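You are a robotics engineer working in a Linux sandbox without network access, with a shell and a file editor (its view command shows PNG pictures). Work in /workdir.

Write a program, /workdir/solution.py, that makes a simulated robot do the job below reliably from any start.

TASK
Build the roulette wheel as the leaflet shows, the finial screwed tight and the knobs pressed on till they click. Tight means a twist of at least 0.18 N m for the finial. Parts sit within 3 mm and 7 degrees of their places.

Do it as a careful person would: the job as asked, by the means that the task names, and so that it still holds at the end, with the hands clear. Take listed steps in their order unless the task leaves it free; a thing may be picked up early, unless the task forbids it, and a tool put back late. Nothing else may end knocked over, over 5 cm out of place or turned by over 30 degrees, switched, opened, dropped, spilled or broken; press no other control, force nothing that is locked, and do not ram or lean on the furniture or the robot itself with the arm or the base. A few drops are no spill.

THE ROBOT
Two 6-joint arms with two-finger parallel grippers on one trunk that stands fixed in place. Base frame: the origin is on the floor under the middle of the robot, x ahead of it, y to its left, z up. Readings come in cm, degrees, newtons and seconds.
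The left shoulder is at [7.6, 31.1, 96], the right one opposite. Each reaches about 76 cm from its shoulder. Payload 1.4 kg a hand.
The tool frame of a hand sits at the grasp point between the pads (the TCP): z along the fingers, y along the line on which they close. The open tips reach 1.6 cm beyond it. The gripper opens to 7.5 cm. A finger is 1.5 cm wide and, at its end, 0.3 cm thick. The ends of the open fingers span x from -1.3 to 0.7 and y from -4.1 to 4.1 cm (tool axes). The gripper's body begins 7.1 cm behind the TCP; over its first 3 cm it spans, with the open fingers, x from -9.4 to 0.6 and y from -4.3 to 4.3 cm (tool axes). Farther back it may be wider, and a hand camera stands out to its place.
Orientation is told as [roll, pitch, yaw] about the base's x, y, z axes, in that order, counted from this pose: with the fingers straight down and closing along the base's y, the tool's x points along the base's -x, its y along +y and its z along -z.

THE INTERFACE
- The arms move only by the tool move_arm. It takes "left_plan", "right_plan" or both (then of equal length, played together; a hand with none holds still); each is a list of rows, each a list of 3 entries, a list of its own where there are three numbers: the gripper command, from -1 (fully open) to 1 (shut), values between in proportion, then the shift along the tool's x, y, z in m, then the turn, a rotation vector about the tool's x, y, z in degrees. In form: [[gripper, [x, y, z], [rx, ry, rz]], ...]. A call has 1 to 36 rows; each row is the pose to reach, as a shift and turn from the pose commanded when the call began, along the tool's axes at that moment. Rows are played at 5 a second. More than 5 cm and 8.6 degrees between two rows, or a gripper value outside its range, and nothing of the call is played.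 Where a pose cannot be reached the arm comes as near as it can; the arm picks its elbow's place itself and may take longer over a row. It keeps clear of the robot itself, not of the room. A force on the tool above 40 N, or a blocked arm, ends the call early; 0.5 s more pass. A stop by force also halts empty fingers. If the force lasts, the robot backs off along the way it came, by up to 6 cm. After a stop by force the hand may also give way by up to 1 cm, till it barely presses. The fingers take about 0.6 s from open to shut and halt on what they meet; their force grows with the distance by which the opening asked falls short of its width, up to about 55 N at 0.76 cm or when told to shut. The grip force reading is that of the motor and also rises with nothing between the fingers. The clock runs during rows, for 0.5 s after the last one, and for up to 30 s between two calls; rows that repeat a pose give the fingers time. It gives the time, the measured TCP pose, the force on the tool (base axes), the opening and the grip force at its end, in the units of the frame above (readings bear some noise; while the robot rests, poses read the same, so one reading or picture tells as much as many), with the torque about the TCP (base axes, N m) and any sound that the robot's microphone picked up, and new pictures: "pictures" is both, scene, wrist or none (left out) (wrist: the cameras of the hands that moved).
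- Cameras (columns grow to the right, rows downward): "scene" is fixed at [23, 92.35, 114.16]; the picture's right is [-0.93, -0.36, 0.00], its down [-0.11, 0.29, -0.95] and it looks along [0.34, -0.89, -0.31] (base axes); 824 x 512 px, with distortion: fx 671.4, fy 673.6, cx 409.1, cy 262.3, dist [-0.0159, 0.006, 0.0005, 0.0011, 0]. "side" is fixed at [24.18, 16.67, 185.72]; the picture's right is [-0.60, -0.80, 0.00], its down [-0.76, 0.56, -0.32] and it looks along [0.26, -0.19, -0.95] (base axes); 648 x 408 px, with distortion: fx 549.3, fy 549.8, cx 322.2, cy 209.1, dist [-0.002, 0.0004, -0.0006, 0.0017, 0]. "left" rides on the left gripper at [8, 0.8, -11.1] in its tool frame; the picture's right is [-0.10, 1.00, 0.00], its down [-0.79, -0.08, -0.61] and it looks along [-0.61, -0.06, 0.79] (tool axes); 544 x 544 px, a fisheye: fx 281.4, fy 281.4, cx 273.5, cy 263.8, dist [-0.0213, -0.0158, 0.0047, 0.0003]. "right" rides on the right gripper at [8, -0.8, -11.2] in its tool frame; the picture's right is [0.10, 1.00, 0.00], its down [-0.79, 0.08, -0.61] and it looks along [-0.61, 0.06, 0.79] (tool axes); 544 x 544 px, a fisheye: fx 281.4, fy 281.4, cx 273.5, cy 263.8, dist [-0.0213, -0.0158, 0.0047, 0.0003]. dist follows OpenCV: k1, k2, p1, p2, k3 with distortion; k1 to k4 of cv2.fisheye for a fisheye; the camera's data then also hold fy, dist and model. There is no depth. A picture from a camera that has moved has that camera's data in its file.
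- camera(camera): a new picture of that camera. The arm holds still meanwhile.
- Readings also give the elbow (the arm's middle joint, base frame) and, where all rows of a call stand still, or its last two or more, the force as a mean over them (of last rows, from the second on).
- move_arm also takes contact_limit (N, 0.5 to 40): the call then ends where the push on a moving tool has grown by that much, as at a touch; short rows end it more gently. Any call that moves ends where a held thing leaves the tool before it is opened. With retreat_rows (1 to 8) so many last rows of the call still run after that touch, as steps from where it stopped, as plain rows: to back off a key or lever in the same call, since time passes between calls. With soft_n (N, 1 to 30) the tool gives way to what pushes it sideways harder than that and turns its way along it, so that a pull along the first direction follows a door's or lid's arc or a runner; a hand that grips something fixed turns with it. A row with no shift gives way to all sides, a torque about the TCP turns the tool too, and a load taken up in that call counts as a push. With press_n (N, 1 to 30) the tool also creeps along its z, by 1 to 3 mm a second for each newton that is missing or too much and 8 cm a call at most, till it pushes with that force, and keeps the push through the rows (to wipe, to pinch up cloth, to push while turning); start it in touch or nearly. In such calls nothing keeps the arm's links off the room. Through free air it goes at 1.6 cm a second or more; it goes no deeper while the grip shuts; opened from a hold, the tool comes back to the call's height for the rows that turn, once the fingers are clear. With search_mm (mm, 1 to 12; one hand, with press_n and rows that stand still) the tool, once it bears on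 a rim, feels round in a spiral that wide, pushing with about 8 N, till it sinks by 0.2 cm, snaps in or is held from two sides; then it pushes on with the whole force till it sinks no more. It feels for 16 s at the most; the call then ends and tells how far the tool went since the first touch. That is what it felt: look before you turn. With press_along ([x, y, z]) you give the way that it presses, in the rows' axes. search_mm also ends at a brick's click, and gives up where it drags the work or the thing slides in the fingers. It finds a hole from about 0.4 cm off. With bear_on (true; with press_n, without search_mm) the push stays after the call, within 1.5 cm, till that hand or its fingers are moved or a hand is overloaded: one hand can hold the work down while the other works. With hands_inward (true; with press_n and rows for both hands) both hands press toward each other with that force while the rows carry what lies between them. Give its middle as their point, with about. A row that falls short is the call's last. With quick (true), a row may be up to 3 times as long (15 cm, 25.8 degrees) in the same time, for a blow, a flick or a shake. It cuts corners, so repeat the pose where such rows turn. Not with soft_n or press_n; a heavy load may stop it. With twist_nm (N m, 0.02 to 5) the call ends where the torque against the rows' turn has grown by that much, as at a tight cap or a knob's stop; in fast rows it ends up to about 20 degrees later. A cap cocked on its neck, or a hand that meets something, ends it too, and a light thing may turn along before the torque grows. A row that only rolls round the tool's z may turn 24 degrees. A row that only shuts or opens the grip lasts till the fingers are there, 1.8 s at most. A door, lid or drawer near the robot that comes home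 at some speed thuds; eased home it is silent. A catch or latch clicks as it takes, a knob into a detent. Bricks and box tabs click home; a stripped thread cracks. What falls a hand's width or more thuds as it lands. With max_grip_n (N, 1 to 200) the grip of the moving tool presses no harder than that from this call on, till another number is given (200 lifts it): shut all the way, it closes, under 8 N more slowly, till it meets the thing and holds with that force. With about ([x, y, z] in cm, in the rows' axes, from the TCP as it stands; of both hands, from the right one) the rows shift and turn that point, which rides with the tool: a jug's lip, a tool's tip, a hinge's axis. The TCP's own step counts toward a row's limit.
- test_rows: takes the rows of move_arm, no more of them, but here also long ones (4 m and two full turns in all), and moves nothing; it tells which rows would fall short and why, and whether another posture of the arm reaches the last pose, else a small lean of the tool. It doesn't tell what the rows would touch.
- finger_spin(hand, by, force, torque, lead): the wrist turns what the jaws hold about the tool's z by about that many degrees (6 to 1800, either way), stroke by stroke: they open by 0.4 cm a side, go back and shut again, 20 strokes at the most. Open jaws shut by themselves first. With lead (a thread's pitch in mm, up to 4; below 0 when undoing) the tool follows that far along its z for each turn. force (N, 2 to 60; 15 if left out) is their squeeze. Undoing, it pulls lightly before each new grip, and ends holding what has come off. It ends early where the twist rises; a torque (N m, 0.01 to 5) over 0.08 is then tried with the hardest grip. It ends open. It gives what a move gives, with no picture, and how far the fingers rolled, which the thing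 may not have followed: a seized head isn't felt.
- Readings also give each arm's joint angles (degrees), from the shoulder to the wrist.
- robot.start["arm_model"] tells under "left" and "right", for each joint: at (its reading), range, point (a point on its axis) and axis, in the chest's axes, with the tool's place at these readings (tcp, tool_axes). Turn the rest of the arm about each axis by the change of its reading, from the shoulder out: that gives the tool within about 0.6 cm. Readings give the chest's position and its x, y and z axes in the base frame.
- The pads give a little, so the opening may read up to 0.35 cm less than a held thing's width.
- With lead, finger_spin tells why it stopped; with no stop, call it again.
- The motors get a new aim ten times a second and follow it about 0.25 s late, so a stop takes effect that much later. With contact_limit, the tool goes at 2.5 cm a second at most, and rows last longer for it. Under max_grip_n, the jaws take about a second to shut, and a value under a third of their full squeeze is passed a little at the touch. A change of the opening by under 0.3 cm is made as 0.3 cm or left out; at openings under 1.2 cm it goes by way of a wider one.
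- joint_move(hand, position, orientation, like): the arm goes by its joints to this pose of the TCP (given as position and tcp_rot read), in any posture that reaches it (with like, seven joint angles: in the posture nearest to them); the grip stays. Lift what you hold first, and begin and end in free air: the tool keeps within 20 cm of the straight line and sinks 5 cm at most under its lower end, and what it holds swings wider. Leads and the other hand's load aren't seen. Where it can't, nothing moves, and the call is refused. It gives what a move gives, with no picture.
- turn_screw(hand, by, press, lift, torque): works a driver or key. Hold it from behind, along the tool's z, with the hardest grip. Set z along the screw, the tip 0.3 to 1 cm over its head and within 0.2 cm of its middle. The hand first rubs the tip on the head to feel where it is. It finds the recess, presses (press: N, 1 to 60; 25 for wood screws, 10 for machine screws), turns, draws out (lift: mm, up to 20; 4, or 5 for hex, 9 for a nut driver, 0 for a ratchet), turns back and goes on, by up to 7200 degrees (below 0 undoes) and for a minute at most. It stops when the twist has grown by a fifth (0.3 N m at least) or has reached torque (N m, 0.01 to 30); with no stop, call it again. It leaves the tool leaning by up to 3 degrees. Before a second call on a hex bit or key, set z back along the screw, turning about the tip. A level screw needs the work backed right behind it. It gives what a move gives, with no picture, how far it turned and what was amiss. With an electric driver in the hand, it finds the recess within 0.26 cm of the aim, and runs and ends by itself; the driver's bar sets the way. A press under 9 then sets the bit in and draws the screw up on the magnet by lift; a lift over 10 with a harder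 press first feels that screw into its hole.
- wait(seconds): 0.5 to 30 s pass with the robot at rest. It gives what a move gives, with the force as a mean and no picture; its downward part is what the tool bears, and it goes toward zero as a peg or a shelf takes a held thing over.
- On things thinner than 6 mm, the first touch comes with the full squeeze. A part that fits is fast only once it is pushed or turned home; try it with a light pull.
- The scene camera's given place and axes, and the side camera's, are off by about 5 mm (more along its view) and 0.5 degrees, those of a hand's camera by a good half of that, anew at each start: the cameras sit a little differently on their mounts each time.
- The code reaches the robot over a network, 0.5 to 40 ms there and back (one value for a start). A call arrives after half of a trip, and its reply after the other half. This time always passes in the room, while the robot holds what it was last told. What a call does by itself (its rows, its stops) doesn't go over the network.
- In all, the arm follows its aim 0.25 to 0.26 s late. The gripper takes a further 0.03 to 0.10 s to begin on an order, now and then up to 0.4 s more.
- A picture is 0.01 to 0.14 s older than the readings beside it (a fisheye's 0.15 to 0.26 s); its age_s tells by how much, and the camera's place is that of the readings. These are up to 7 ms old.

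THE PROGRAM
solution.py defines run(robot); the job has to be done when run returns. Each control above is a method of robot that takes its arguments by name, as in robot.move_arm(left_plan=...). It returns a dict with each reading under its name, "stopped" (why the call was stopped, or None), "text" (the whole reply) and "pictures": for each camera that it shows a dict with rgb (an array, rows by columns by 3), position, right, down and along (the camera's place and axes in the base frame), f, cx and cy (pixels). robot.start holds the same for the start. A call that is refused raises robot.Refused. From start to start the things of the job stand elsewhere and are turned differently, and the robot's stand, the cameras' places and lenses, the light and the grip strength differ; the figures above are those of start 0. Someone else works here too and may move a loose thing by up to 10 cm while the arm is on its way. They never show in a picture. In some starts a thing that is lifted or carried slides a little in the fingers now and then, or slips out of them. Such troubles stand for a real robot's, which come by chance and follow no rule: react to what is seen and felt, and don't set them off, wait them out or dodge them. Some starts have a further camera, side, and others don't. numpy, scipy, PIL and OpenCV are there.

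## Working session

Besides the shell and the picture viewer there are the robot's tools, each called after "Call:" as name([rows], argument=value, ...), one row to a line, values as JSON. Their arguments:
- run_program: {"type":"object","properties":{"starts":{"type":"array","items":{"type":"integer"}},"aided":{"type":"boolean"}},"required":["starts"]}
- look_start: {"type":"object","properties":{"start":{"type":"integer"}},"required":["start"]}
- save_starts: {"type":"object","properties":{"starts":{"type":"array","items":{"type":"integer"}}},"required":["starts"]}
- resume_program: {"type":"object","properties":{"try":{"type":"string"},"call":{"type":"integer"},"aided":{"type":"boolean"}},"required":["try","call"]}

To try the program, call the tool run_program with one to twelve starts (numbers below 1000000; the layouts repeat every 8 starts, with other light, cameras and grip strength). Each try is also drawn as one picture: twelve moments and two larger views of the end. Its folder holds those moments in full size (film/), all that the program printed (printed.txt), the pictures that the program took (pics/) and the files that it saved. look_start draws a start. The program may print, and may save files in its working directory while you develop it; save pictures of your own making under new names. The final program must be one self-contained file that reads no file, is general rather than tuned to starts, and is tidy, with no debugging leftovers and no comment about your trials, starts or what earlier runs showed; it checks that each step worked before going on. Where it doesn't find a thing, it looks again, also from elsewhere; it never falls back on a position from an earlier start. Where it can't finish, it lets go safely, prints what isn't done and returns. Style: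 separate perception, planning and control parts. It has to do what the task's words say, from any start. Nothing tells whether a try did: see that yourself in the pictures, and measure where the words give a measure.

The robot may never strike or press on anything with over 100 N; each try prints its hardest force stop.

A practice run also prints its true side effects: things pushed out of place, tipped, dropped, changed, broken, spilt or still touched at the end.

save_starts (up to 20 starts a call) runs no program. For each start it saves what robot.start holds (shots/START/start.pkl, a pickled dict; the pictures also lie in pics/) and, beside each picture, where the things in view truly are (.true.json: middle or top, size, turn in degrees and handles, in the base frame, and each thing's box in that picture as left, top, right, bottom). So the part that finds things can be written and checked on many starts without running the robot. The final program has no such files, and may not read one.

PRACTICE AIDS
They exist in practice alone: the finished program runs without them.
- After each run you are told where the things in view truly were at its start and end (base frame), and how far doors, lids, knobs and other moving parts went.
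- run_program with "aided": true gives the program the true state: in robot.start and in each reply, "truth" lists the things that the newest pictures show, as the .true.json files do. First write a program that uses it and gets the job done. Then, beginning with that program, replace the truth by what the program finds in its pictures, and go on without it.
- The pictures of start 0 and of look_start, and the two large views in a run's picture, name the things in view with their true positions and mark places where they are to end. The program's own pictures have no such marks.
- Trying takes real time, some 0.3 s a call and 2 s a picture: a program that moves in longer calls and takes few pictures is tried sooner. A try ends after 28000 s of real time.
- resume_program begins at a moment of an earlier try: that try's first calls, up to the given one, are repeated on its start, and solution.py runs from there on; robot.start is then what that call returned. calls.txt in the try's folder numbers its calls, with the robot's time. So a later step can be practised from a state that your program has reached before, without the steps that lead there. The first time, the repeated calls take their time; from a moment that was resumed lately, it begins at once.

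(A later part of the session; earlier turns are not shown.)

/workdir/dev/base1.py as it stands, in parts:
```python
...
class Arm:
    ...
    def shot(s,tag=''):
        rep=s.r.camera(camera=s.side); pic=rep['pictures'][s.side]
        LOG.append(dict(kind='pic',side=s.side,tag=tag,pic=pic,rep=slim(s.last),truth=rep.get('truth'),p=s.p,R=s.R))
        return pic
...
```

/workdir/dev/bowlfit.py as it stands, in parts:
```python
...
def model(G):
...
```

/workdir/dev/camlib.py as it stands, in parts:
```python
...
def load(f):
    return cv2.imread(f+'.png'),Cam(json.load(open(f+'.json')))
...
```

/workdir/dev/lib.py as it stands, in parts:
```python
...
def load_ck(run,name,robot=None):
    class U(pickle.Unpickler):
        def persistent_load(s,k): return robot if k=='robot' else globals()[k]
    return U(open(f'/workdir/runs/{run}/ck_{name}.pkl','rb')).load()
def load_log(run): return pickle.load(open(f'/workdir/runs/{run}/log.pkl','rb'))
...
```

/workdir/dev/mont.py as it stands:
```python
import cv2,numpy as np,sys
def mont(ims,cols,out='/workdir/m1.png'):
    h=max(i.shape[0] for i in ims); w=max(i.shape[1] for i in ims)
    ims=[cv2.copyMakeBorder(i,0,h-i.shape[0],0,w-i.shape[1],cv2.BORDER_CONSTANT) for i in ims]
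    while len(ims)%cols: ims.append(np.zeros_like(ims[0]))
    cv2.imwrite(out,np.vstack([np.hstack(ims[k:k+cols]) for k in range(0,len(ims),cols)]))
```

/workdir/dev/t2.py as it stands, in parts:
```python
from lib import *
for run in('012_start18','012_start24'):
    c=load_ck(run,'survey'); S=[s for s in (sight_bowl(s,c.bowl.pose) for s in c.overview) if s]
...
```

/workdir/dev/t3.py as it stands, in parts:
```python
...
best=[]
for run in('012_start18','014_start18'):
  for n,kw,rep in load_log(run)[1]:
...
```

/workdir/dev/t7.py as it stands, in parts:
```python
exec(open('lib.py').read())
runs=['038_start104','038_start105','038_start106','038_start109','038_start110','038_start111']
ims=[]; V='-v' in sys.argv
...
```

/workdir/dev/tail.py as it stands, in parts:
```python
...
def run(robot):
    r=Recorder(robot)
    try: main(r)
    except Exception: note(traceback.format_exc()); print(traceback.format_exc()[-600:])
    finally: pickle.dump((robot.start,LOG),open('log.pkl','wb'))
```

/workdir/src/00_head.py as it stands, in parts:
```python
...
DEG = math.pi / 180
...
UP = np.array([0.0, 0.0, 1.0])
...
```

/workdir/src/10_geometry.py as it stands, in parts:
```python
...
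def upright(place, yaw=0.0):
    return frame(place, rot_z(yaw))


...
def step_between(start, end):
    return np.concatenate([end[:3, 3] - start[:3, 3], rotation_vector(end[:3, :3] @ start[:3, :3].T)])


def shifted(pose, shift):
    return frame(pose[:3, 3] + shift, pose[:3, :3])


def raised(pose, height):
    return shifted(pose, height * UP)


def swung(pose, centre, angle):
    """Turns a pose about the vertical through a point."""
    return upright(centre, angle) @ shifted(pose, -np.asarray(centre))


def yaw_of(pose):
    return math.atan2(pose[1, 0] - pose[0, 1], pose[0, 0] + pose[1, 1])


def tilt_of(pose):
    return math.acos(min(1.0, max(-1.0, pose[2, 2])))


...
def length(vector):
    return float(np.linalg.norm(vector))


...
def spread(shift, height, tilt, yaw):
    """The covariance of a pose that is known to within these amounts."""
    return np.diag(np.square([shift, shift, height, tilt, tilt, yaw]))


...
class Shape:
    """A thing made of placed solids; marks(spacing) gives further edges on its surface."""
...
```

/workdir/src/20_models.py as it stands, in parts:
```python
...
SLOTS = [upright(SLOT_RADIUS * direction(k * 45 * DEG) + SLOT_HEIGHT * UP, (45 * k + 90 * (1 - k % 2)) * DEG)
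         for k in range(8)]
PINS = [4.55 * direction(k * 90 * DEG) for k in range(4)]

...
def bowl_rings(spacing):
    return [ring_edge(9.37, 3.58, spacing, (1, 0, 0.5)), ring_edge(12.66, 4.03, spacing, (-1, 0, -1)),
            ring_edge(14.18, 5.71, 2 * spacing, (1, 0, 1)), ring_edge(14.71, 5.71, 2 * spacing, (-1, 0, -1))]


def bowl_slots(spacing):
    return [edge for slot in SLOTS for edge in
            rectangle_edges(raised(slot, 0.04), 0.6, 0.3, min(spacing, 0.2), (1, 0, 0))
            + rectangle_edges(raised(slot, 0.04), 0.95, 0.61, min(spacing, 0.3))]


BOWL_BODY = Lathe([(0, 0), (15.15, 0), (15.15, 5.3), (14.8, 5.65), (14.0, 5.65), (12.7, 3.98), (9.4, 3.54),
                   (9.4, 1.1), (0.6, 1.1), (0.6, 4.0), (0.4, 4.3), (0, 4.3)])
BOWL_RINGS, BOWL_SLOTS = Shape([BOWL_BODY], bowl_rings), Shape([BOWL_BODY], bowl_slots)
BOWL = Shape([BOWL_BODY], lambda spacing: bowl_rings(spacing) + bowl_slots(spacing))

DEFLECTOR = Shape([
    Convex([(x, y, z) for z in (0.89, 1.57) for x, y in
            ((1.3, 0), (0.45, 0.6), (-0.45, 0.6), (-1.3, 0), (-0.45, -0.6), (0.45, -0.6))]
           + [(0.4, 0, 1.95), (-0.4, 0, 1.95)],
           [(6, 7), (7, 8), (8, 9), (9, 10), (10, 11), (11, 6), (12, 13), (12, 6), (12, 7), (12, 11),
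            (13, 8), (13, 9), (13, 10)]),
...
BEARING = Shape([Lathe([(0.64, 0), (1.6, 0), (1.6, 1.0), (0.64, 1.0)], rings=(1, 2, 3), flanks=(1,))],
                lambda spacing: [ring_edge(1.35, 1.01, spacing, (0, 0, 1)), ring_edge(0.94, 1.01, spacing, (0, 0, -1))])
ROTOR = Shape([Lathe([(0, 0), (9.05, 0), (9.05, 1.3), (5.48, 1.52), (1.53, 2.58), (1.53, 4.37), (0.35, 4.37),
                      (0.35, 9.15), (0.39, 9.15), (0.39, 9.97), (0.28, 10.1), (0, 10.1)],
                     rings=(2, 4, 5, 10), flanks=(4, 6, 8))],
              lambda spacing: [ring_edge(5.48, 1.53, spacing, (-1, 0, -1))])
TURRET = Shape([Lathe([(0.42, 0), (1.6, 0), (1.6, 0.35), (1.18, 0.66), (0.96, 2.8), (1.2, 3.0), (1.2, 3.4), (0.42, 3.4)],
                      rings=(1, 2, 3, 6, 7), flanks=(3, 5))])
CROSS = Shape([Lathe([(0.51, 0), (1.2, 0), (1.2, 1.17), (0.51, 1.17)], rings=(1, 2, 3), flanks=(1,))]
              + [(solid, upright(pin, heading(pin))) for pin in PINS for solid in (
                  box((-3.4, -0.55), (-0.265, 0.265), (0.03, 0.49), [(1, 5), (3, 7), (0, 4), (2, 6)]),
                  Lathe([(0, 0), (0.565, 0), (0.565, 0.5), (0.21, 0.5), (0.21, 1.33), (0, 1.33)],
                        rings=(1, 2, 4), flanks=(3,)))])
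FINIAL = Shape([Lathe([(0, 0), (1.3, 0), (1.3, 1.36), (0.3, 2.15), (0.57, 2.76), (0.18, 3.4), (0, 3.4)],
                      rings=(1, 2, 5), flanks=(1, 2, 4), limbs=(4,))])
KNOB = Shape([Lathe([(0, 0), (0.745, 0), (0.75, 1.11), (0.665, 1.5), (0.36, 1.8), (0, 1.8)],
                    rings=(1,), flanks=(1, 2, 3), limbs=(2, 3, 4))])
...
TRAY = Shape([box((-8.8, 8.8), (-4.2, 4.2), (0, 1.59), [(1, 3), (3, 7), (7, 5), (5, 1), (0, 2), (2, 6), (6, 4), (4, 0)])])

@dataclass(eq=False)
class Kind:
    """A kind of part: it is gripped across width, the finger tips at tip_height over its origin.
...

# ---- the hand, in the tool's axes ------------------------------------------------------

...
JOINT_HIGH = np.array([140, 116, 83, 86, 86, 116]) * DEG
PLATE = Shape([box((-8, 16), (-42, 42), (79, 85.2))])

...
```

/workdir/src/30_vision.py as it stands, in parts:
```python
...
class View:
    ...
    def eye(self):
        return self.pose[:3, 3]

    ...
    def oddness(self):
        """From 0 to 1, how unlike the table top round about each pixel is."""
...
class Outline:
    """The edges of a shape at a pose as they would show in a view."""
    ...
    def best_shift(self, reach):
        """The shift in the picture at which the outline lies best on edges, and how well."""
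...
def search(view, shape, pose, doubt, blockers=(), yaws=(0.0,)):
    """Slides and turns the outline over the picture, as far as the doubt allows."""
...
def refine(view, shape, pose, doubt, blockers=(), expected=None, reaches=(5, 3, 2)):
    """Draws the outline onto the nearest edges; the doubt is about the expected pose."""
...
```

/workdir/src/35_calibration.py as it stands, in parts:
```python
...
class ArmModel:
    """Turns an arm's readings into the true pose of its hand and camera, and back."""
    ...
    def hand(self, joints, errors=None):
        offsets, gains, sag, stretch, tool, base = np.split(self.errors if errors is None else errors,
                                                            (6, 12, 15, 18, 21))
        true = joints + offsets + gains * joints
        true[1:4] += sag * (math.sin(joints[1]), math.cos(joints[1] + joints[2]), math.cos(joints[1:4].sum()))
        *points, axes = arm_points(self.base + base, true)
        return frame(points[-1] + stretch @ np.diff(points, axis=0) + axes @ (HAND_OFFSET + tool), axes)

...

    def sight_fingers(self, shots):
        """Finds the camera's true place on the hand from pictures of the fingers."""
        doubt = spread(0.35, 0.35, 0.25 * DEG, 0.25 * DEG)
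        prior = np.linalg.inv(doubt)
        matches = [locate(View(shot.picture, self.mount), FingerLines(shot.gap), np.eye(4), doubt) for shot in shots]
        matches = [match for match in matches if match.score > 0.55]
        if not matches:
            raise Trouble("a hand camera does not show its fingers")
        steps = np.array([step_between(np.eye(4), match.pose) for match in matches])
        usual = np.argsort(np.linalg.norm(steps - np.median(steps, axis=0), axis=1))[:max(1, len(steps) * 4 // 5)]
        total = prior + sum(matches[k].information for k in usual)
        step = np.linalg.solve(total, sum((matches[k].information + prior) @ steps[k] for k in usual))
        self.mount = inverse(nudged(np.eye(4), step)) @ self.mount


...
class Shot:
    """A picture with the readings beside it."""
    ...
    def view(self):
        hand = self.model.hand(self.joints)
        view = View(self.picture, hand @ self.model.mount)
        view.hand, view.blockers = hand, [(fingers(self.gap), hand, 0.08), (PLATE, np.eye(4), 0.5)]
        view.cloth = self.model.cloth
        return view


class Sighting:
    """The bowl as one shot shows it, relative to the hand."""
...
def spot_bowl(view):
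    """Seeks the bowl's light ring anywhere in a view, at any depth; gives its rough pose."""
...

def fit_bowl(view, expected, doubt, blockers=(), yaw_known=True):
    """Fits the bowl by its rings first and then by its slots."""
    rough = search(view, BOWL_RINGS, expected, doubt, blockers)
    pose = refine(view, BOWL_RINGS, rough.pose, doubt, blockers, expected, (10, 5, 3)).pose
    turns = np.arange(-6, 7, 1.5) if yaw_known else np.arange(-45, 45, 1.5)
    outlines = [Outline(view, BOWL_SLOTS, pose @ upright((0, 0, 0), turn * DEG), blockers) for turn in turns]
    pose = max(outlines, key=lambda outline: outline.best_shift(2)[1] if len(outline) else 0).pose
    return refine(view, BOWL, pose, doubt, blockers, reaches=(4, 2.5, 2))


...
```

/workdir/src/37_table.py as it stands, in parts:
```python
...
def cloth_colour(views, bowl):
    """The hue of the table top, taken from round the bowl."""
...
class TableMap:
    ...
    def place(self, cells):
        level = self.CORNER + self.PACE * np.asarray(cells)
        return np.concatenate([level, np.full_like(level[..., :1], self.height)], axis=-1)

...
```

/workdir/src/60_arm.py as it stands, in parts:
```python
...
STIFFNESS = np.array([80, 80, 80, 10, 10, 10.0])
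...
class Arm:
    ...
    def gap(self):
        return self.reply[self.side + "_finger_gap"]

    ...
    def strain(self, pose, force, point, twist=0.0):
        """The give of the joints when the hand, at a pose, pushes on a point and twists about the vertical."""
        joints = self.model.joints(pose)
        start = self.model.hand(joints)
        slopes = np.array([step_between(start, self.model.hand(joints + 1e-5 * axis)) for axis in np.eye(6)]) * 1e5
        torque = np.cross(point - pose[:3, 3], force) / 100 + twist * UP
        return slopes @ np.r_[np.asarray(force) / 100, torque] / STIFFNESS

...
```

View /workdir/start0/pics/000_side.png

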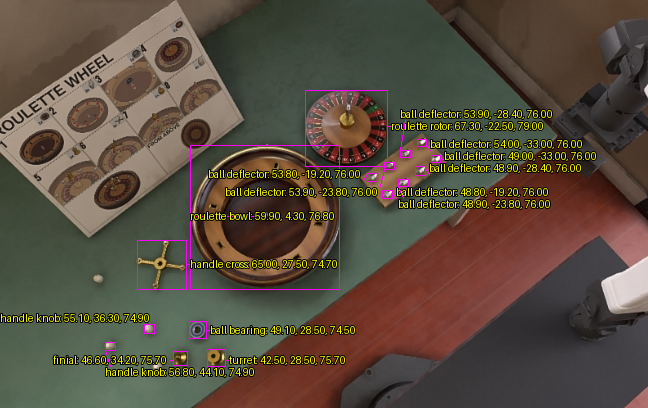

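```bash
cd /workdir; for r in 026_start18 033_start18 034_start18 035_start18 037_start24; do echo "== $r"; sed -n '/^def main/,$p' runs/$r/solution.py | cut -c1-260; done; grep -h -E "put|seat|push|down|sink" runs/02[3-6]_start18/notes.txt | cut -c1-170 | head -30
```

```text
== 026_start18
def main(robot):
    c,H,held,z=restore('../025_start18/ck_mid.pkl',robot); arm=c.arms[1]; left=c.arms[0]; K=A_FINIAL
    st,log=pickle.load(open('../025_start18/log.pkl','rb')); arm.reply=robot.start
    ctr=(H@held)[:3,3]; arm.aim=tool_pose(arm.model.base,arm.aim_for(raised(swung(H,ctr,60*DEG),-.84+.05))); z=-1.25
    P,a0=xholder(c,arm,left,raised(H,z),ctr,60); arm.set_grip(3.8); arm.settle(raised(swung(H,ctr,a0*DEG),z))
    left.opening=0; c.go(left,raised(P,2)); shoot(left,'holder'); 
    for d in(2.3,3,3.5): descend(left,raised(P,2),d); state('hold',left)
    arm.set_grip(0); checkpoint('held',(c,H,held,z,a0,P))
    for k in range(8):
        for x in range(15,61,15):
            arm.play([arm.aim_for(raised(swung(H,ctr,(a0-y)*DEG),z)) for y in(x-10,x-5,x,x,x)]); state('turn%d %d'%(k,x),arm)
            if abs(arm.reply['right_ft_torque'][2])>.15: note(arm.reply['left_force'],arm.reply['text'][-200:]); return
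        arm.set_grip(3.8); arm.play([arm.aim_for(raised(swung(H,ctr,(a0-y)*DEG),z)) for y in list(np.arange(52.5,-1,-7.5))+[0,0]]); arm.set_grip(0); checkpoint('k%d'%k,(c,H,held,z,a0,P))
== 033_start18
def main(robot):
    c,H,held,z,a0,Q,tip=restore('../032_start18/ck_hover.pkl',robot); left,arm=c.arms; left.reply=arm.reply=robot.start
    ctr=(H@held)[:3,3]; R=c.rotor.pose[:3,3]
    for F in(2,5,8,10.5): lean_on(left,Q,-F*UP,tip,s=.4)
    st2('hold',left); arm.reply=left.reply; arm.opening=5.0
    out=unit((tip-R)*(1,1,0)); T=frame(R+1.6*out,rotation(4.5*DEG*np.cross(UP,out)))@frame(-R-1.6*out)
    G=raised(swung(H,ctr,a0*DEG),z); F0=G@held
    arm.follow(arc_between(arm.model.base,arm.hand,raised(T@G,6))); arm.settle(raised(T@G,3)); note(step_between(raised(T@G,3),arm.hand)); v=shoot(arm,'r')
    m=locate(v,FINIAL,T@F0,spread(.3,.2,1*DEG,1*DEG)); note(m.score,step_between(T@F0,m.pose)*[1,1,1,57,57,57],step_between(F0,m.pose)*[1,1,1,57,57,57])
    T=frame(m.pose[:3,3]-(T@F0)[:3,3])@T
    arm.settle(T@G); note(step_between(T@G,arm.hand)); arm.set_grip(0); st2('grip',arm)
    for x in range(6,73,6):
        G=T@raised(swung(H,ctr,(a0-x)*DEG),z); arm.play([arm.aim_for(G)]*3); left.reply=arm.reply; t=carry(left.hand,(.55,0,1.65))-R; st2('turn %d lag %.1f tip a%.1f L%.1f'%(x,step_between(G,arm.hand)[5]*57,heading(t)/DEG,left.force[2]),arm)
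    arm.set_grip(5.0); arm.settle(raised(arm.hand,4)); c.park(arm); lean_on(left,Q,-4*UP,tip); lean_on(left,Q,0*UP,tip); left.follow(line_between(left.hand,raised(Q,3)),1.5); st2('free',left); c.park(left)
    checkpoint('tight',(c,H,held,z,a0))
== 034_start18
def main(robot):
    c,H,held,z,a0=restore('../033_start18/ck_tight.pkl',robot); left,arm=c.arms; left.reply=arm.reply=robot.start
    X=of(c,A_CROSS)[0]; R=c.rotor.pose[:3,3]; X.pose=upright(R+7.8*UP,107*DEG+yaw_of(c.fix)); c.things.append(Thing(A_FINIAL,upright(R+9*UP)))
    t=min(of(c,A_KNOB),key=lambda t:length(t.pose[:2,3]-(26.8,-12.2)))
    k=int(np.argmin([length(carry(X.pose,p)-R-(-3,3,0)) for p in PINS])); target=upright(carry(X.pose,PINS[k])+.5*UP)
    a,b=xplan(c,arm,t,target,[X]+of(c,A_FINIAL)); held=pick2(c,arm,t,a)
    D=spread(.3,.3,.4*DEG,4*DEG)
    for h in(3,1.3):
        H=over(held,carry(X.pose,PINS[k])+(.5+h)*UP,b.yaw)
        if h>2: c.go(arm,H)
        else: arm.settle(H)
        v=shoot(arm,'x'); p,D=fuse(v,CROSS,X.pose,D+DRIFT,[(KNOB,v.hand@held,.05),(FINIAL,upright(R+9*UP),.05)],'cross'); X.pose=p; held=xheld(arm,A_KNOB,held,'over',v)
    pin=carry(X.pose,PINS[k]); H=over(held,pin+.5*UP,b.yaw); arm.settle(raised(H,1.1)); checkpoint('knob',(c,H,held,pin))
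    def show(tag):
        T=[t for t in truth('knob') if t['centre'][2]>80]; r=truth('rotor')[0]
        note(tag,step_between(H,arm.hand)*[1,1,1,57,57,57],arm.force,[(t['centre'],t['tilt']) for t in T],r['yaw'],r['tilt'],arm.gap,[(k,arm.reply[k]) for k in arm.reply if 'sound' in k or 'hear' in k])
    descend(arm,raised(H,1.1),.9,9,(.7,.5)); show('engage')
    for F in(2,4,7,10,14,18,22):
        lean_on(arm,raised(H,.2),-F*UP,pin,s=.4); show('press %d'%F)
    note(arm.reply['text'][-200:])
    lean_on(arm,H,-3*UP,pin,s=.3); show('ease'); arm.set_grip(2.9); arm.load=None; lean_on(arm,H,0*UP,pin,s=.1); arm.settle(raised(H,3)); show('free'); shoot(arm,'end')
== 035_start18
def main(robot):
    c,H,held,pin=restore('../034_start18/ck_knob.pkl',robot); left,arm=c.arms; left.reply=arm.reply=robot.start; R=c.rotor.pose[:3,3]; keys=set(robot.start)|{'left_mean force','right_mean force','taken'}
    def show(tag):
        T=[t for t in truth('knob') if t['centre'][2]>80]; r=truth('rotor')[0]
        note(tag,step_between(H,arm.hand)*[1,1,1,57,57,57],arm.force,[(t['centre'],t['tilt']) for t in T],r['yaw'],r['tilt'],arm.gap,[(k,arm.reply[k]) for k in arm.reply if k not in keys and 'allow' not in k])
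    descend(arm,raised(H,1.1),.9,9,(.7,.5)); show('engage')
    out=unit((pin-R)*(1,1,0)); 
    def tip(a): return frame(R+1.6*out,rotation(a*DEG*np.cross(UP,out)))@frame(-R-1.6*out)
    for F,a in((3,0),(6,2),(9,4.3),(13,4.3),(16,4.3),(19,4.3),(22,4.3),(25,4.3),(28,4.3),(31,4.3)):
        T=tip(a); ok=lean_on(arm,T@raised(H,.0),-F*T[:3,2],carry(T,pin),s=.4); show('press %d'%F)
        if not ok or 'click' in arm.reply['text']: break
    lean_on(arm,T@H,-3*UP,pin,s=.3); lean_on(arm,H,0*UP,pin,s=.1); show('ease'); arm.set_grip(2.9); arm.load=None;  arm.settle(raised(H,3)); show('free'); shoot(arm,'end')
== 037_start24
def main(robot):
    c,k=begin(robot); left,arm=c.arms; B=c.bowl.pose
    def show(tag,P):
        b=truth('bowl')[0]; note(tag,step_between(P,arm.hand)*[1,1,1,57,57,57],arm.force,arm.gap,b['centre'],b['yaw'],b['tilt'],arm.reply.get('heard'))
    b0=heading(arm.model.base-B[:3,3]); sp=c.space(arm,close=[c.bowl]); goal=upright(B[:3,3]+(-5.5,-3,0),yaw_of(B)); sp.obstacles=[]
    for sign in(1,-1):
      for X in(B,goal): note(sign,rim_pose(B,b0,sign)[:3,2],[d for d in range(-120,121,10) if sp.room(rim_pose(X,b0+d*DEG,sign),4.5,reserve=3*DEG)>0])
    best=[]
    for sign in(1,-1):
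        for d in range(-120,121,10):
            if sp.room(rim_pose(B,b0+d*DEG,sign),4.5,reserve=3*DEG)>0:
                for w in(1,-1):
                    n=0
                    while sp.room(rim_pose(goal,b0+(d+w*n)*DEG,sign),4.5,reserve=3*DEG)>0: n+=10
                    best.append((n-10,sign,d,w))
    n,sign,d,w=max(best); note(n,sign,d,w)
    P=rim_pose(B,b0+d*DEG,sign); arm.opening=4.5; c.go(arm,raised(P,3)); arm.settle(P); show('at',P); arm.set_grip(0); show('grip',P); shoot(arm,'rim')
    grip=inverse(B)@P
    Q=goal@grip; arm.follow(line_between(P,Q),1.0); show('pull',Q)
    for a in range(20,n+1,20):
        path=[swung(goal,goal[:3,3],w*x*DEG)@grip for x in np.arange(a-18,a+1,2)]; arm.follow(path,1.0); show('turn %d'%a,path[-1])
    shoot(arm,'rim2'); arm.play(list(np.linspace(joints_for(arm.model.base,arm.aim),arm.joints+arm.lag,5))[1:]); arm.set_grip(4.5); show('open',path[-1]); arm.settle(raised(arm.hand,4))
[18 18s] put 1.90 [ 0.18  0.15 -1.77] [ 0.5  0.7 -0.7] 2.41 [([34.2, -4.1, 75.9], -51.0, 0, [74.2, 77.6])] []
[48 53s] down fin [34.2, -30.6, 87.4] y-95 t0 | rot [34.2, -30.6, 81.0] y-50 t0 | cro [34.3, -30.7, 84.5] y-47 t0 | tur [34.2, -30.7, 82.1] y-136 t0 | bow [34.1, -30.6, 7
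[50 57s] down fin [34.2, -30.6, 87.4] y-95 t0 | rot [34.2, -30.6, 81.0] y-50 t0 | cro [34.3, -30.6, 84.5] y-47 t0 | tur [34.2, -30.7, 82.1] y-136 t0 | bow [34.1, -30.6, 7
```

```bash
cd /workdir; sed -n '/^def rim_pose/,/^def main/p' runs/037_start24/solution.py | head -8; for r in 025_start18; do sed -n '/^def main/,$p' runs/$r/solution.py | cut -c1-260; done; for r in runs/01[3-9]_start18 runs/02[0-2]_start18; do grep -h -E "^\[[0-9 s]*\] (push|in|sink|seat|place|put|defl|bear|rotor|tur|cro)[a-z]* [0-9.]+ \[" $r/notes.txt | cut -c1-140 | head -4; done;  cut -c1-200 runs/037_start24/notes.txt | tail -9; cut -c1-200 runs/025_start18/notes.txt | tail -9
```

```text
def rim_pose(bowl,az,sign,h=4.4,roll=19*DEG):
    ax=rotation(roll*np.cross(UP,direction(az)))@hand_axes(az+sign*90*DEG); p=bowl[:3,3]+14.1*direction(az)+h*UP
    return frame(p-ax@(0,0,FINGER_TIP),ax)
def main(robot):
def main(robot):
    c,H,held=restore('../024_start18/ck_finial_hover.pkl',robot); arm=c.arms[1]; K=A_FINIAL
    ctr=(H@held)[:3,3]; push(arm,H,1.0,K.name,K); z=arm.hand[2,3]-H[2,3]; a=0
    for k in range(16):
        b=-60
        arm.play([arm.aim_for(raised(swung(H,ctr,x*DEG),z-.4)) for x in list(np.arange(a-7.5,b-1,-7.5))+[b,b]]); state('turn%d'%k,arm); z=arm.hand[2,3]-H[2,3]; note('z',z,arm.hand[:2,3]-swung(H,ctr,b*DEG)[:2,3])
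        arm.play([arm.aim_for(raised(swung(H,ctr,b*DEG),z))]); arm.set_grip(3.8); a=60
        arm.play([arm.aim_for(raised(swung(H,ctr,x*DEG),z+.05)) for x in list(np.arange(b+7.5,a+1,7.5))+[a,a]]); arm.set_grip(0)
        if k==5: checkpoint('mid',(c,H,held,z))
[26 31s] bearing 1.50 [ 0.13  0.02 -1.3 ] [ 0.8  0.4 -0.1] 2.87 [([34.1, -30.6, 78.0], -90.0, 1, [77.5, 78.6])] []
[28 33s] bearing 3 [ 0.14  0.02 -2.91] [-0.6  0.8 -1.1] 2.87 [([34.1, -30.6, 76.4], -91.0, 1, [75.9, 77.0])] []
[30 36s] bearing 4 [ 0.16  0.   -3.84] [-0.1  0.2  0.6] 2.87 [([34.1, -30.6, 75.5], -90.0, 1, [75.0, 76.0])] []
[32 39s] bearing 5 [ 0.3  -0.02 -3.92] [ 0.7 -0.6  8. ] 2.87 [([34.2, -30.6, 75.5], -91.0, 1, [75.0, 76.0])] []
[24 92s] turret 1 [ 0.12 -0.03 -0.96] [ 0.5 -0.2 -1.2] 2.06 [([34.3, -30.6, 87.1], -136.0, 0, [85.4, 88.9])] []
[26 95s] turret 2.50 [ 0.08 -0.01 -2.39] [ 1.7 -0.2 -0.6] 2.06 [([34.2, -30.6, 85.7], -136.0, 0, [84.0, 87.4])] []
[28 98s] turret 5 [ 0.12  0.04 -4.9 ] [-0.8 -0.1 -0.7] 2.06 [([34.3, -30.7, 83.2], -136.0, 0, [81.5, 84.9])] []
[30 101s] turret 7 [ 0.11 -0.02 -6.01] [-1.3 -0.7  7.6] 2.06 [([34.3, -30.6, 82.1], -136.0, 0, [80.4, 83.8])] []
[0 0s] -1 [ 0.28  0.17 -0.95] [-50, -40, -30, -20, -10, 0, 10, 20]
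[0 1s] 70 -1 20 -1
[4 4s] at [-0.08 -0.05 -0.2  -0.06  0.19 -0.16] [ 0.7 -1.  -0.2] 4.49 [59.9, 4.3, 76.8] -91.00 0 None
[5 5s] grip [-0.05 -0.13 -0.19 -0.02  0.39 -0.86] [ 1.07  1.3  -0.12] 1.99 [59.9, 4.3, 76.8] -91.00 0 None
[7 7s] pull [ 0.55  0.28 -0.15  0.19 -0.81 -0.65] [ 6.5  4.2 -1. ] 1.99 [55.0, 1.7, 76.8] -90.00 0 None
[8 7s] turn 20 [-0.48 -0.91 -0.01 -2.77  1.1   1.83] [ 0.  -3.1  0.6] 1.91 [53.4, 1.1, 76.8] -106.00 0 None
[9 8s] turn 40 [-0.78 -1.05  0.11 -2.71  2.65  2.84] [-0.6 -4.7  1.9] 1.87 [53.4, 1.4, 76.8] -125.00 0 None
[10 9s] turn 60 [-1.17 -0.94  0.15 -2.1   4.32  2.87] [-2.7 -6.2  1.1] 1.87 [53.5, 1.5, 76.8] -144.00 0 None
[13 11s] open [-1.21 -0.96  0.17 -2.05  4.82  3.45] [-0.01 -1.16 -0.21] 4.45 [53.5, 1.5, 76.8] -144.00 0 None
[57 98s] z -0.73 [-0.17  0.03]
[62 103s] turn12 fin [34.0, -30.8, 87.0] y-139 t1 | rot [34.1, -30.7, 81.1] y-81 t1 | cro [34.1, -30.7, 84.5] y-77 t1 | tur [34.2, -30.7, 82.1] y-167 t1 | bow [34.1, -30.6, 76.8] y-91 t0 F [-3.52  1.0
[62 103s] z -0.78 [-0.23  0.06]
[67 110s] turn13 fin [34.1, -30.7, 86.9] y102 t1 | rot [34.2, -30.7, 81.1] y-83 t1 | cro [34.2, -30.7, 84.5] y-79 t1 | tur [34.2, -30.7, 82.1] y-169 t1 | bow [34.1, -30.6, 76.8] y-91 t0 F [-1.75  0.97
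[67 110s] z -0.82 [-0.12  0.03]
[72 116s] turn14 fin [34.1, -30.8, 86.9] y-16 t1 | rot [34.2, -30.7, 81.1] y-85 t1 | cro [34.2, -30.7, 84.5] y-81 t1 | tur [34.2, -30.7, 82.1] y-171 t1 | bow [34.1, -30.6, 76.8] y-91 t0 F [-1.82  0.36
[72 116s] z -0.82 [-0.16  0.05]
[77 123s] turn15 fin [34.1, -30.7, 86.8] y-135 t1 | rot [34.2, -30.6, 81.1] y-88 t1 | cro [34.2, -30.7, 84.5] y-84 t1 | tur [34.2, -30.7, 82.1] y-174 t1 | bow [34.1, -30.6, 76.8] y-91 t0 F [-0.91  0.7
[77 123s] z -0.84 [-0.16  0.11]
```

```bash
cd /workdir/dev; mkdir -p ../old && cp -r ../src ../old/src_v1; cat > t8.py <<'E'
exec(open('lib.py').read())
out={}
for r in ['038_start104','038_start105','038_start106','038_start109','038_start110','038_start111','012_start18','012_start24']:
    c=load_ck(r,'survey')
    out[r]=dict(models=[(a.model.base,a.model.mount,a.model.errors) for a in c.arms],shots=[([a.model for a in c.arms].index(s.model),s.picture,s.joints,s.gap) for s in c.overview],bowl=c.bowl.pose)
pickle.dump(out,open('surveys.pkl','wb'))
st,log=load_log('038_start104'); 
print([k for k in [l for l in log if l[0]=='camera'][0][2]])
print([l for l in log if l[0]=='camera'][0][2]['text'][:600])
import subprocess
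print(subprocess.run("grep -h -o -i -E '.{60}approached as far.{100}' ../runs/*/calls.txt ../runs/*/printed.txt ../runs/*/notes.txt | head -3; grep -h STOPPED ../runs/*/notes.txt | cut -c1-250 | head -5",shell=True,capture_output=True,text=True).stdout)
for r in sorted(os.listdir('../runs'))[12:]:
    try: st,log=load_log(r)
    except Exception: continue
    for l in log:
        if 'approached' in l[2]['text']: print(r,[x for x in l[2]['text'].split('\n') if 'approached' in x],l[2]['stopped']); break
E
python t8.py
```

```text
['stopped', 'text', 'taken', 'truth', 'pictures']
taken
[2 4s] STOPPED move_arm stopped in row 7 (left hand): the arm was blocked (hand on something outside); the commanded pose is now the measured one
[3 7s] STOPPED move_arm stopped in row 10 (left hand): the arm was blocked (hand on something outside); the commanded pose is now the measured one
[16 15s] STOPPED move_arm stopped in row 7 (left hand): the arm was blocked (hand on something outside); the commanded pose is now the measured one
[17 18s] STOPPED move_arm stopped in row 20 (left hand): the arm was blocked (hand on something outside); the commanded pose is now the measured one

021_start18 ["right hand out of reach, approached as far as the arm can: row 12 (row 12: the arm would meet the robot's body; short by 0.9 cm and 1.0 degrees)"] None
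```

```bash
cd /workdir; python - <<'E'
import re
p='src/20_models.py'; s=open(p).read()
a=s.index('@dataclass(eq=False)\nclass Kind'); b=s.index('# ---- the hand, in the tool')
s=s[:a]+'''@lru_cache(maxsize=32)
def bowl_shapes(filled):
    """The bowl with deflectors in the numbered slots: without its rings, and with them."""
    solids = [BOWL_BODY] + [(DEFLECTOR.solids[0][0], DEFLECTOR_SEATS[slot]) for slot in filled]
    return Shape(solids, bowl_slots), Shape(solids, lambda spacing: bowl_rings(spacing) + bowl_slots(spacing))


@dataclass(eq=False)
class Kind:
    """A kind of part, how it is gripped, and where it belongs.

    It is gripped across width, with the finger tips at tip_height over its origin; the opening
    then reads gap. grip_turns are the hand's possible yaws relative to it; a round part has none.
    Its seats count from a part of the kind base, and it first meets that part entry above them.
    """
    name: str
    shape: Shape
    width: float = 0.0
    gap: float = 0.0
    tip_height: float = 0.0
    grip_turns: tuple = ()
    base: "Kind" = None
    seats: tuple = ()
    entry: float = 0.0

    @property
    def opening(self):
        return self.width + 1.4

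    @property
    def height(self):
        return self.shape.corners[:, 2].max()


def on_axis(height):
    return (upright(height * UP),)


A_BOWL, A_TRAY = Kind("bowl", BOWL), Kind("tray", TRAY)
A_DEFLECTOR = Kind("deflector", DEFLECTOR, 1.2, 1.07, 1.02, (0, 180 * DEG), A_BOWL, DEFLECTOR_SEATS, 0.93)
A_BEARING = Kind("bearing", BEARING, 3.2, 2.87, 0.2, (), A_BOWL, on_axis(1.0), 3.3)
A_ROTOR = Kind("rotor", ROTOR, 0.7, 0.7, 6.3, (), A_BOWL, on_axis(2.0), 2.3)
A_TURRET = Kind("turret", TURRET, 2.4, 2.06, 1.2, (), A_ROTOR, on_axis(4.4), 5.7)
A_CROSS = Kind("cross", CROSS, 2.4, 2.15, 0.25, tuple(k * DEG for k in (45, 135, 225, 315)), A_ROTOR, on_axis(7.8), 2.3)
A_FINIAL = Kind("finial", FINIAL, 2.6, 2.45, 0.3, (), A_ROTOR, on_axis(9.7), 0.4)
A_KNOB = Kind("knob", KNOB, 1.5, 1.39, 0.3, (), A_CROSS, tuple(upright(pin + 0.5 * UP) for pin in PINS), 0.83)
LEAFLET_ORDER = (A_DEFLECTOR, A_BEARING, A_ROTOR, A_TURRET, A_CROSS, A_FINIAL, A_KNOB)
SMALL_KINDS = (A_BEARING, A_TURRET, A_FINIAL, A_KNOB)

FINIAL_TIGHT, THREAD_PITCH = 9.0, 0.125
ROTOR_PIVOT, ROTOR_PLAY = 1.6, 4.4 * DEG


@dataclass(eq=False)
class Thing:
    """A thing, or a seat for one. Its place counts from the thing that it is on, if any."""
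    kind: Kind
    place: np.ndarray
    on: "Thing" = None

    @property
    def pose(self):
        return self.place if self.on is None else self.on.pose @ self.place

    @property
    def point(self):
        return self.pose[:3, 3]

    @property
    def root(self):
        return self if self.on is None else self.on.root

    def found_at(self, pose):
        """Takes over a measured pose; what the thing is on shifts with it."""
        self.root.place = shifted(self.root.place, pose[:3, 3] - self.point)
        self.place = swung(self.place, self.place[:3, 3], yaw_of(pose) - yaw_of(self.pose))


'''+s[b:]
s=s.replace('''PINS = [''','''DEFLECTOR_SEATS = tuple(raised(slot, -0.93) for slot in SLOTS)
PINS = [''')
s=s.replace('''BOWL_RINGS, BOWL_SLOTS = Shape([BOWL_BODY], bowl_rings), Shape([BOWL_BODY], bowl_slots)
BOWL = Shape([BOWL_BODY], lambda spacing: bowl_rings(spacing) + bowl_slots(spacing))
''','''BOWL = Shape([BOWL_BODY], bowl_rings)
''')
open(p,'w').write(s)
p='src/35_calibration.py'; s=open(p).read()
a=s.index('def fit_bowl')
s=s[:a]+'''def fit_bowl(view, filled, expected, doubt, blockers=(), yaw_known=True):
    """Fits the bowl by its rings first and then by its slots, of which some may be filled."""
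    slots, whole = bowl_shapes(filled)
    rough = search(view, BOWL, expected, doubt, blockers)
    pose = refine(view, BOWL, rough.pose, doubt, blockers, expected, (10, 5, 3)).pose
    turns = np.arange(-6, 7, 1.5) if yaw_known else np.arange(-45, 45, 1.5)
    outlines = [Outline(view, slots, pose @ upright((0, 0, 0), turn * DEG), blockers) for turn in turns]
    pose = max(outlines, key=lambda outline: outline.best_shift(2)[1] if len(outline) else 0).pose
    return refine(view, whole, pose, doubt, blockers, reaches=(4, 2.5, 2))


def sight_bowl(shot, expected=None, filled=()):
    """The bowl in a shot, near where it is expected or else anywhere; None if it does not show well."""
    view, doubt = shot.view(), spread(1.5, 1.5, 4 * DEG, 0.5)
    yaw = 0.0 if expected is None else yaw_of(expected)
    for pose in [expected, None][expected is None:]:
        pose = spot_bowl(view)[1] if pose is None else pose
        if pose is not None:
            match = fit_bowl(view, filled, upright(pose[:3, 3], yaw), doubt, yaw_known=False)
            near = length(view.eye - match.pose[:3, 3]) < 60
            if match.score > 0.75 and match.share > 0.3 and near and tilt_of(match.pose) < 11 * DEG:
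                return Sighting(shot, view, match)
    return None
'''
s=s.replace('''    def sight_fingers(self, shots):''','''    def strain(self, pose, force, point):
        """The give of the joints when the hand, at a pose, pushes on a point with a force in N."""
        joints = self.joints(pose)
        start = self.hand(joints)
        slopes = np.array([step_between(start, self.hand(joints + 1e-5 * axis)) for axis in np.eye(6)]) * 1e5
        return slopes @ np.r_[force, np.cross(point - pose[:3, 3], force) / 100] / 100 / STIFFNESS

    def strength(self, pose, point):
        """How hard the hand can press down on a point before the robot takes the arm for blocked."""
        joints = self.joints(pose)
        aim = self.hand(joints + self.strain(pose, -10 * UP, point))
        return 10 * MOST_GIVE / length(aim[:3, 3] - pose[:3, 3])

    def sight_fingers(self, shots):''')
s=s.replace("view.hand, view.blockers = hand, [","view.hand, view.blockers = hand, [")
open(p,'w').write(s)
p='src/20_models.py'; s=open(p).read()
s=s.replace('''PLATE = Shape(''','''STIFFNESS, MOST_GIVE = np.array([80, 80, 80, 10, 10, 10.0]), 8.0
PLATE = Shape(''')
open(p,'w').write(s)
E
cd dev; cat >> lib.py <<'E'
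def load_survey(r):
    d=pickle.load(open('/workdir/dev/surveys.pkl','rb'))[r]; M=[]
    for b,m,e in d['models']: M.append(ArmModel(b,m)); M[-1].errors=e
    shots=[Shot(M[k],p,j,g) for k,p,j,g in d['shots']]
    for m in M: m.cloth=cloth_colour([s.view() for s in shots if s.model is m],d['bowl'])
    return M,shots,d['bowl']
E
cat > t9.py <<'E'
exec(open('lib.py').read())
ims=[]
for r,ks in (('038_start106',(1,3)),('038_start104',(1,8))):
    M,shots,B=load_survey(r)
    for k in ks:
        v=shots[k].view(); ims.append(np.vstack([v.rgb[:380,:,::-1],cv2.cvtColor((v.oddness[:380]*255).astype(np.uint8),cv2.COLOR_GRAY2BGR)]))
cv2.imwrite('../m1.png',cv2.resize(np.hstack(ims),None,fx=.75,fy=.75,interpolation=cv2.INTER_AREA))
E
python t9.py
```

```text
(no output)
```

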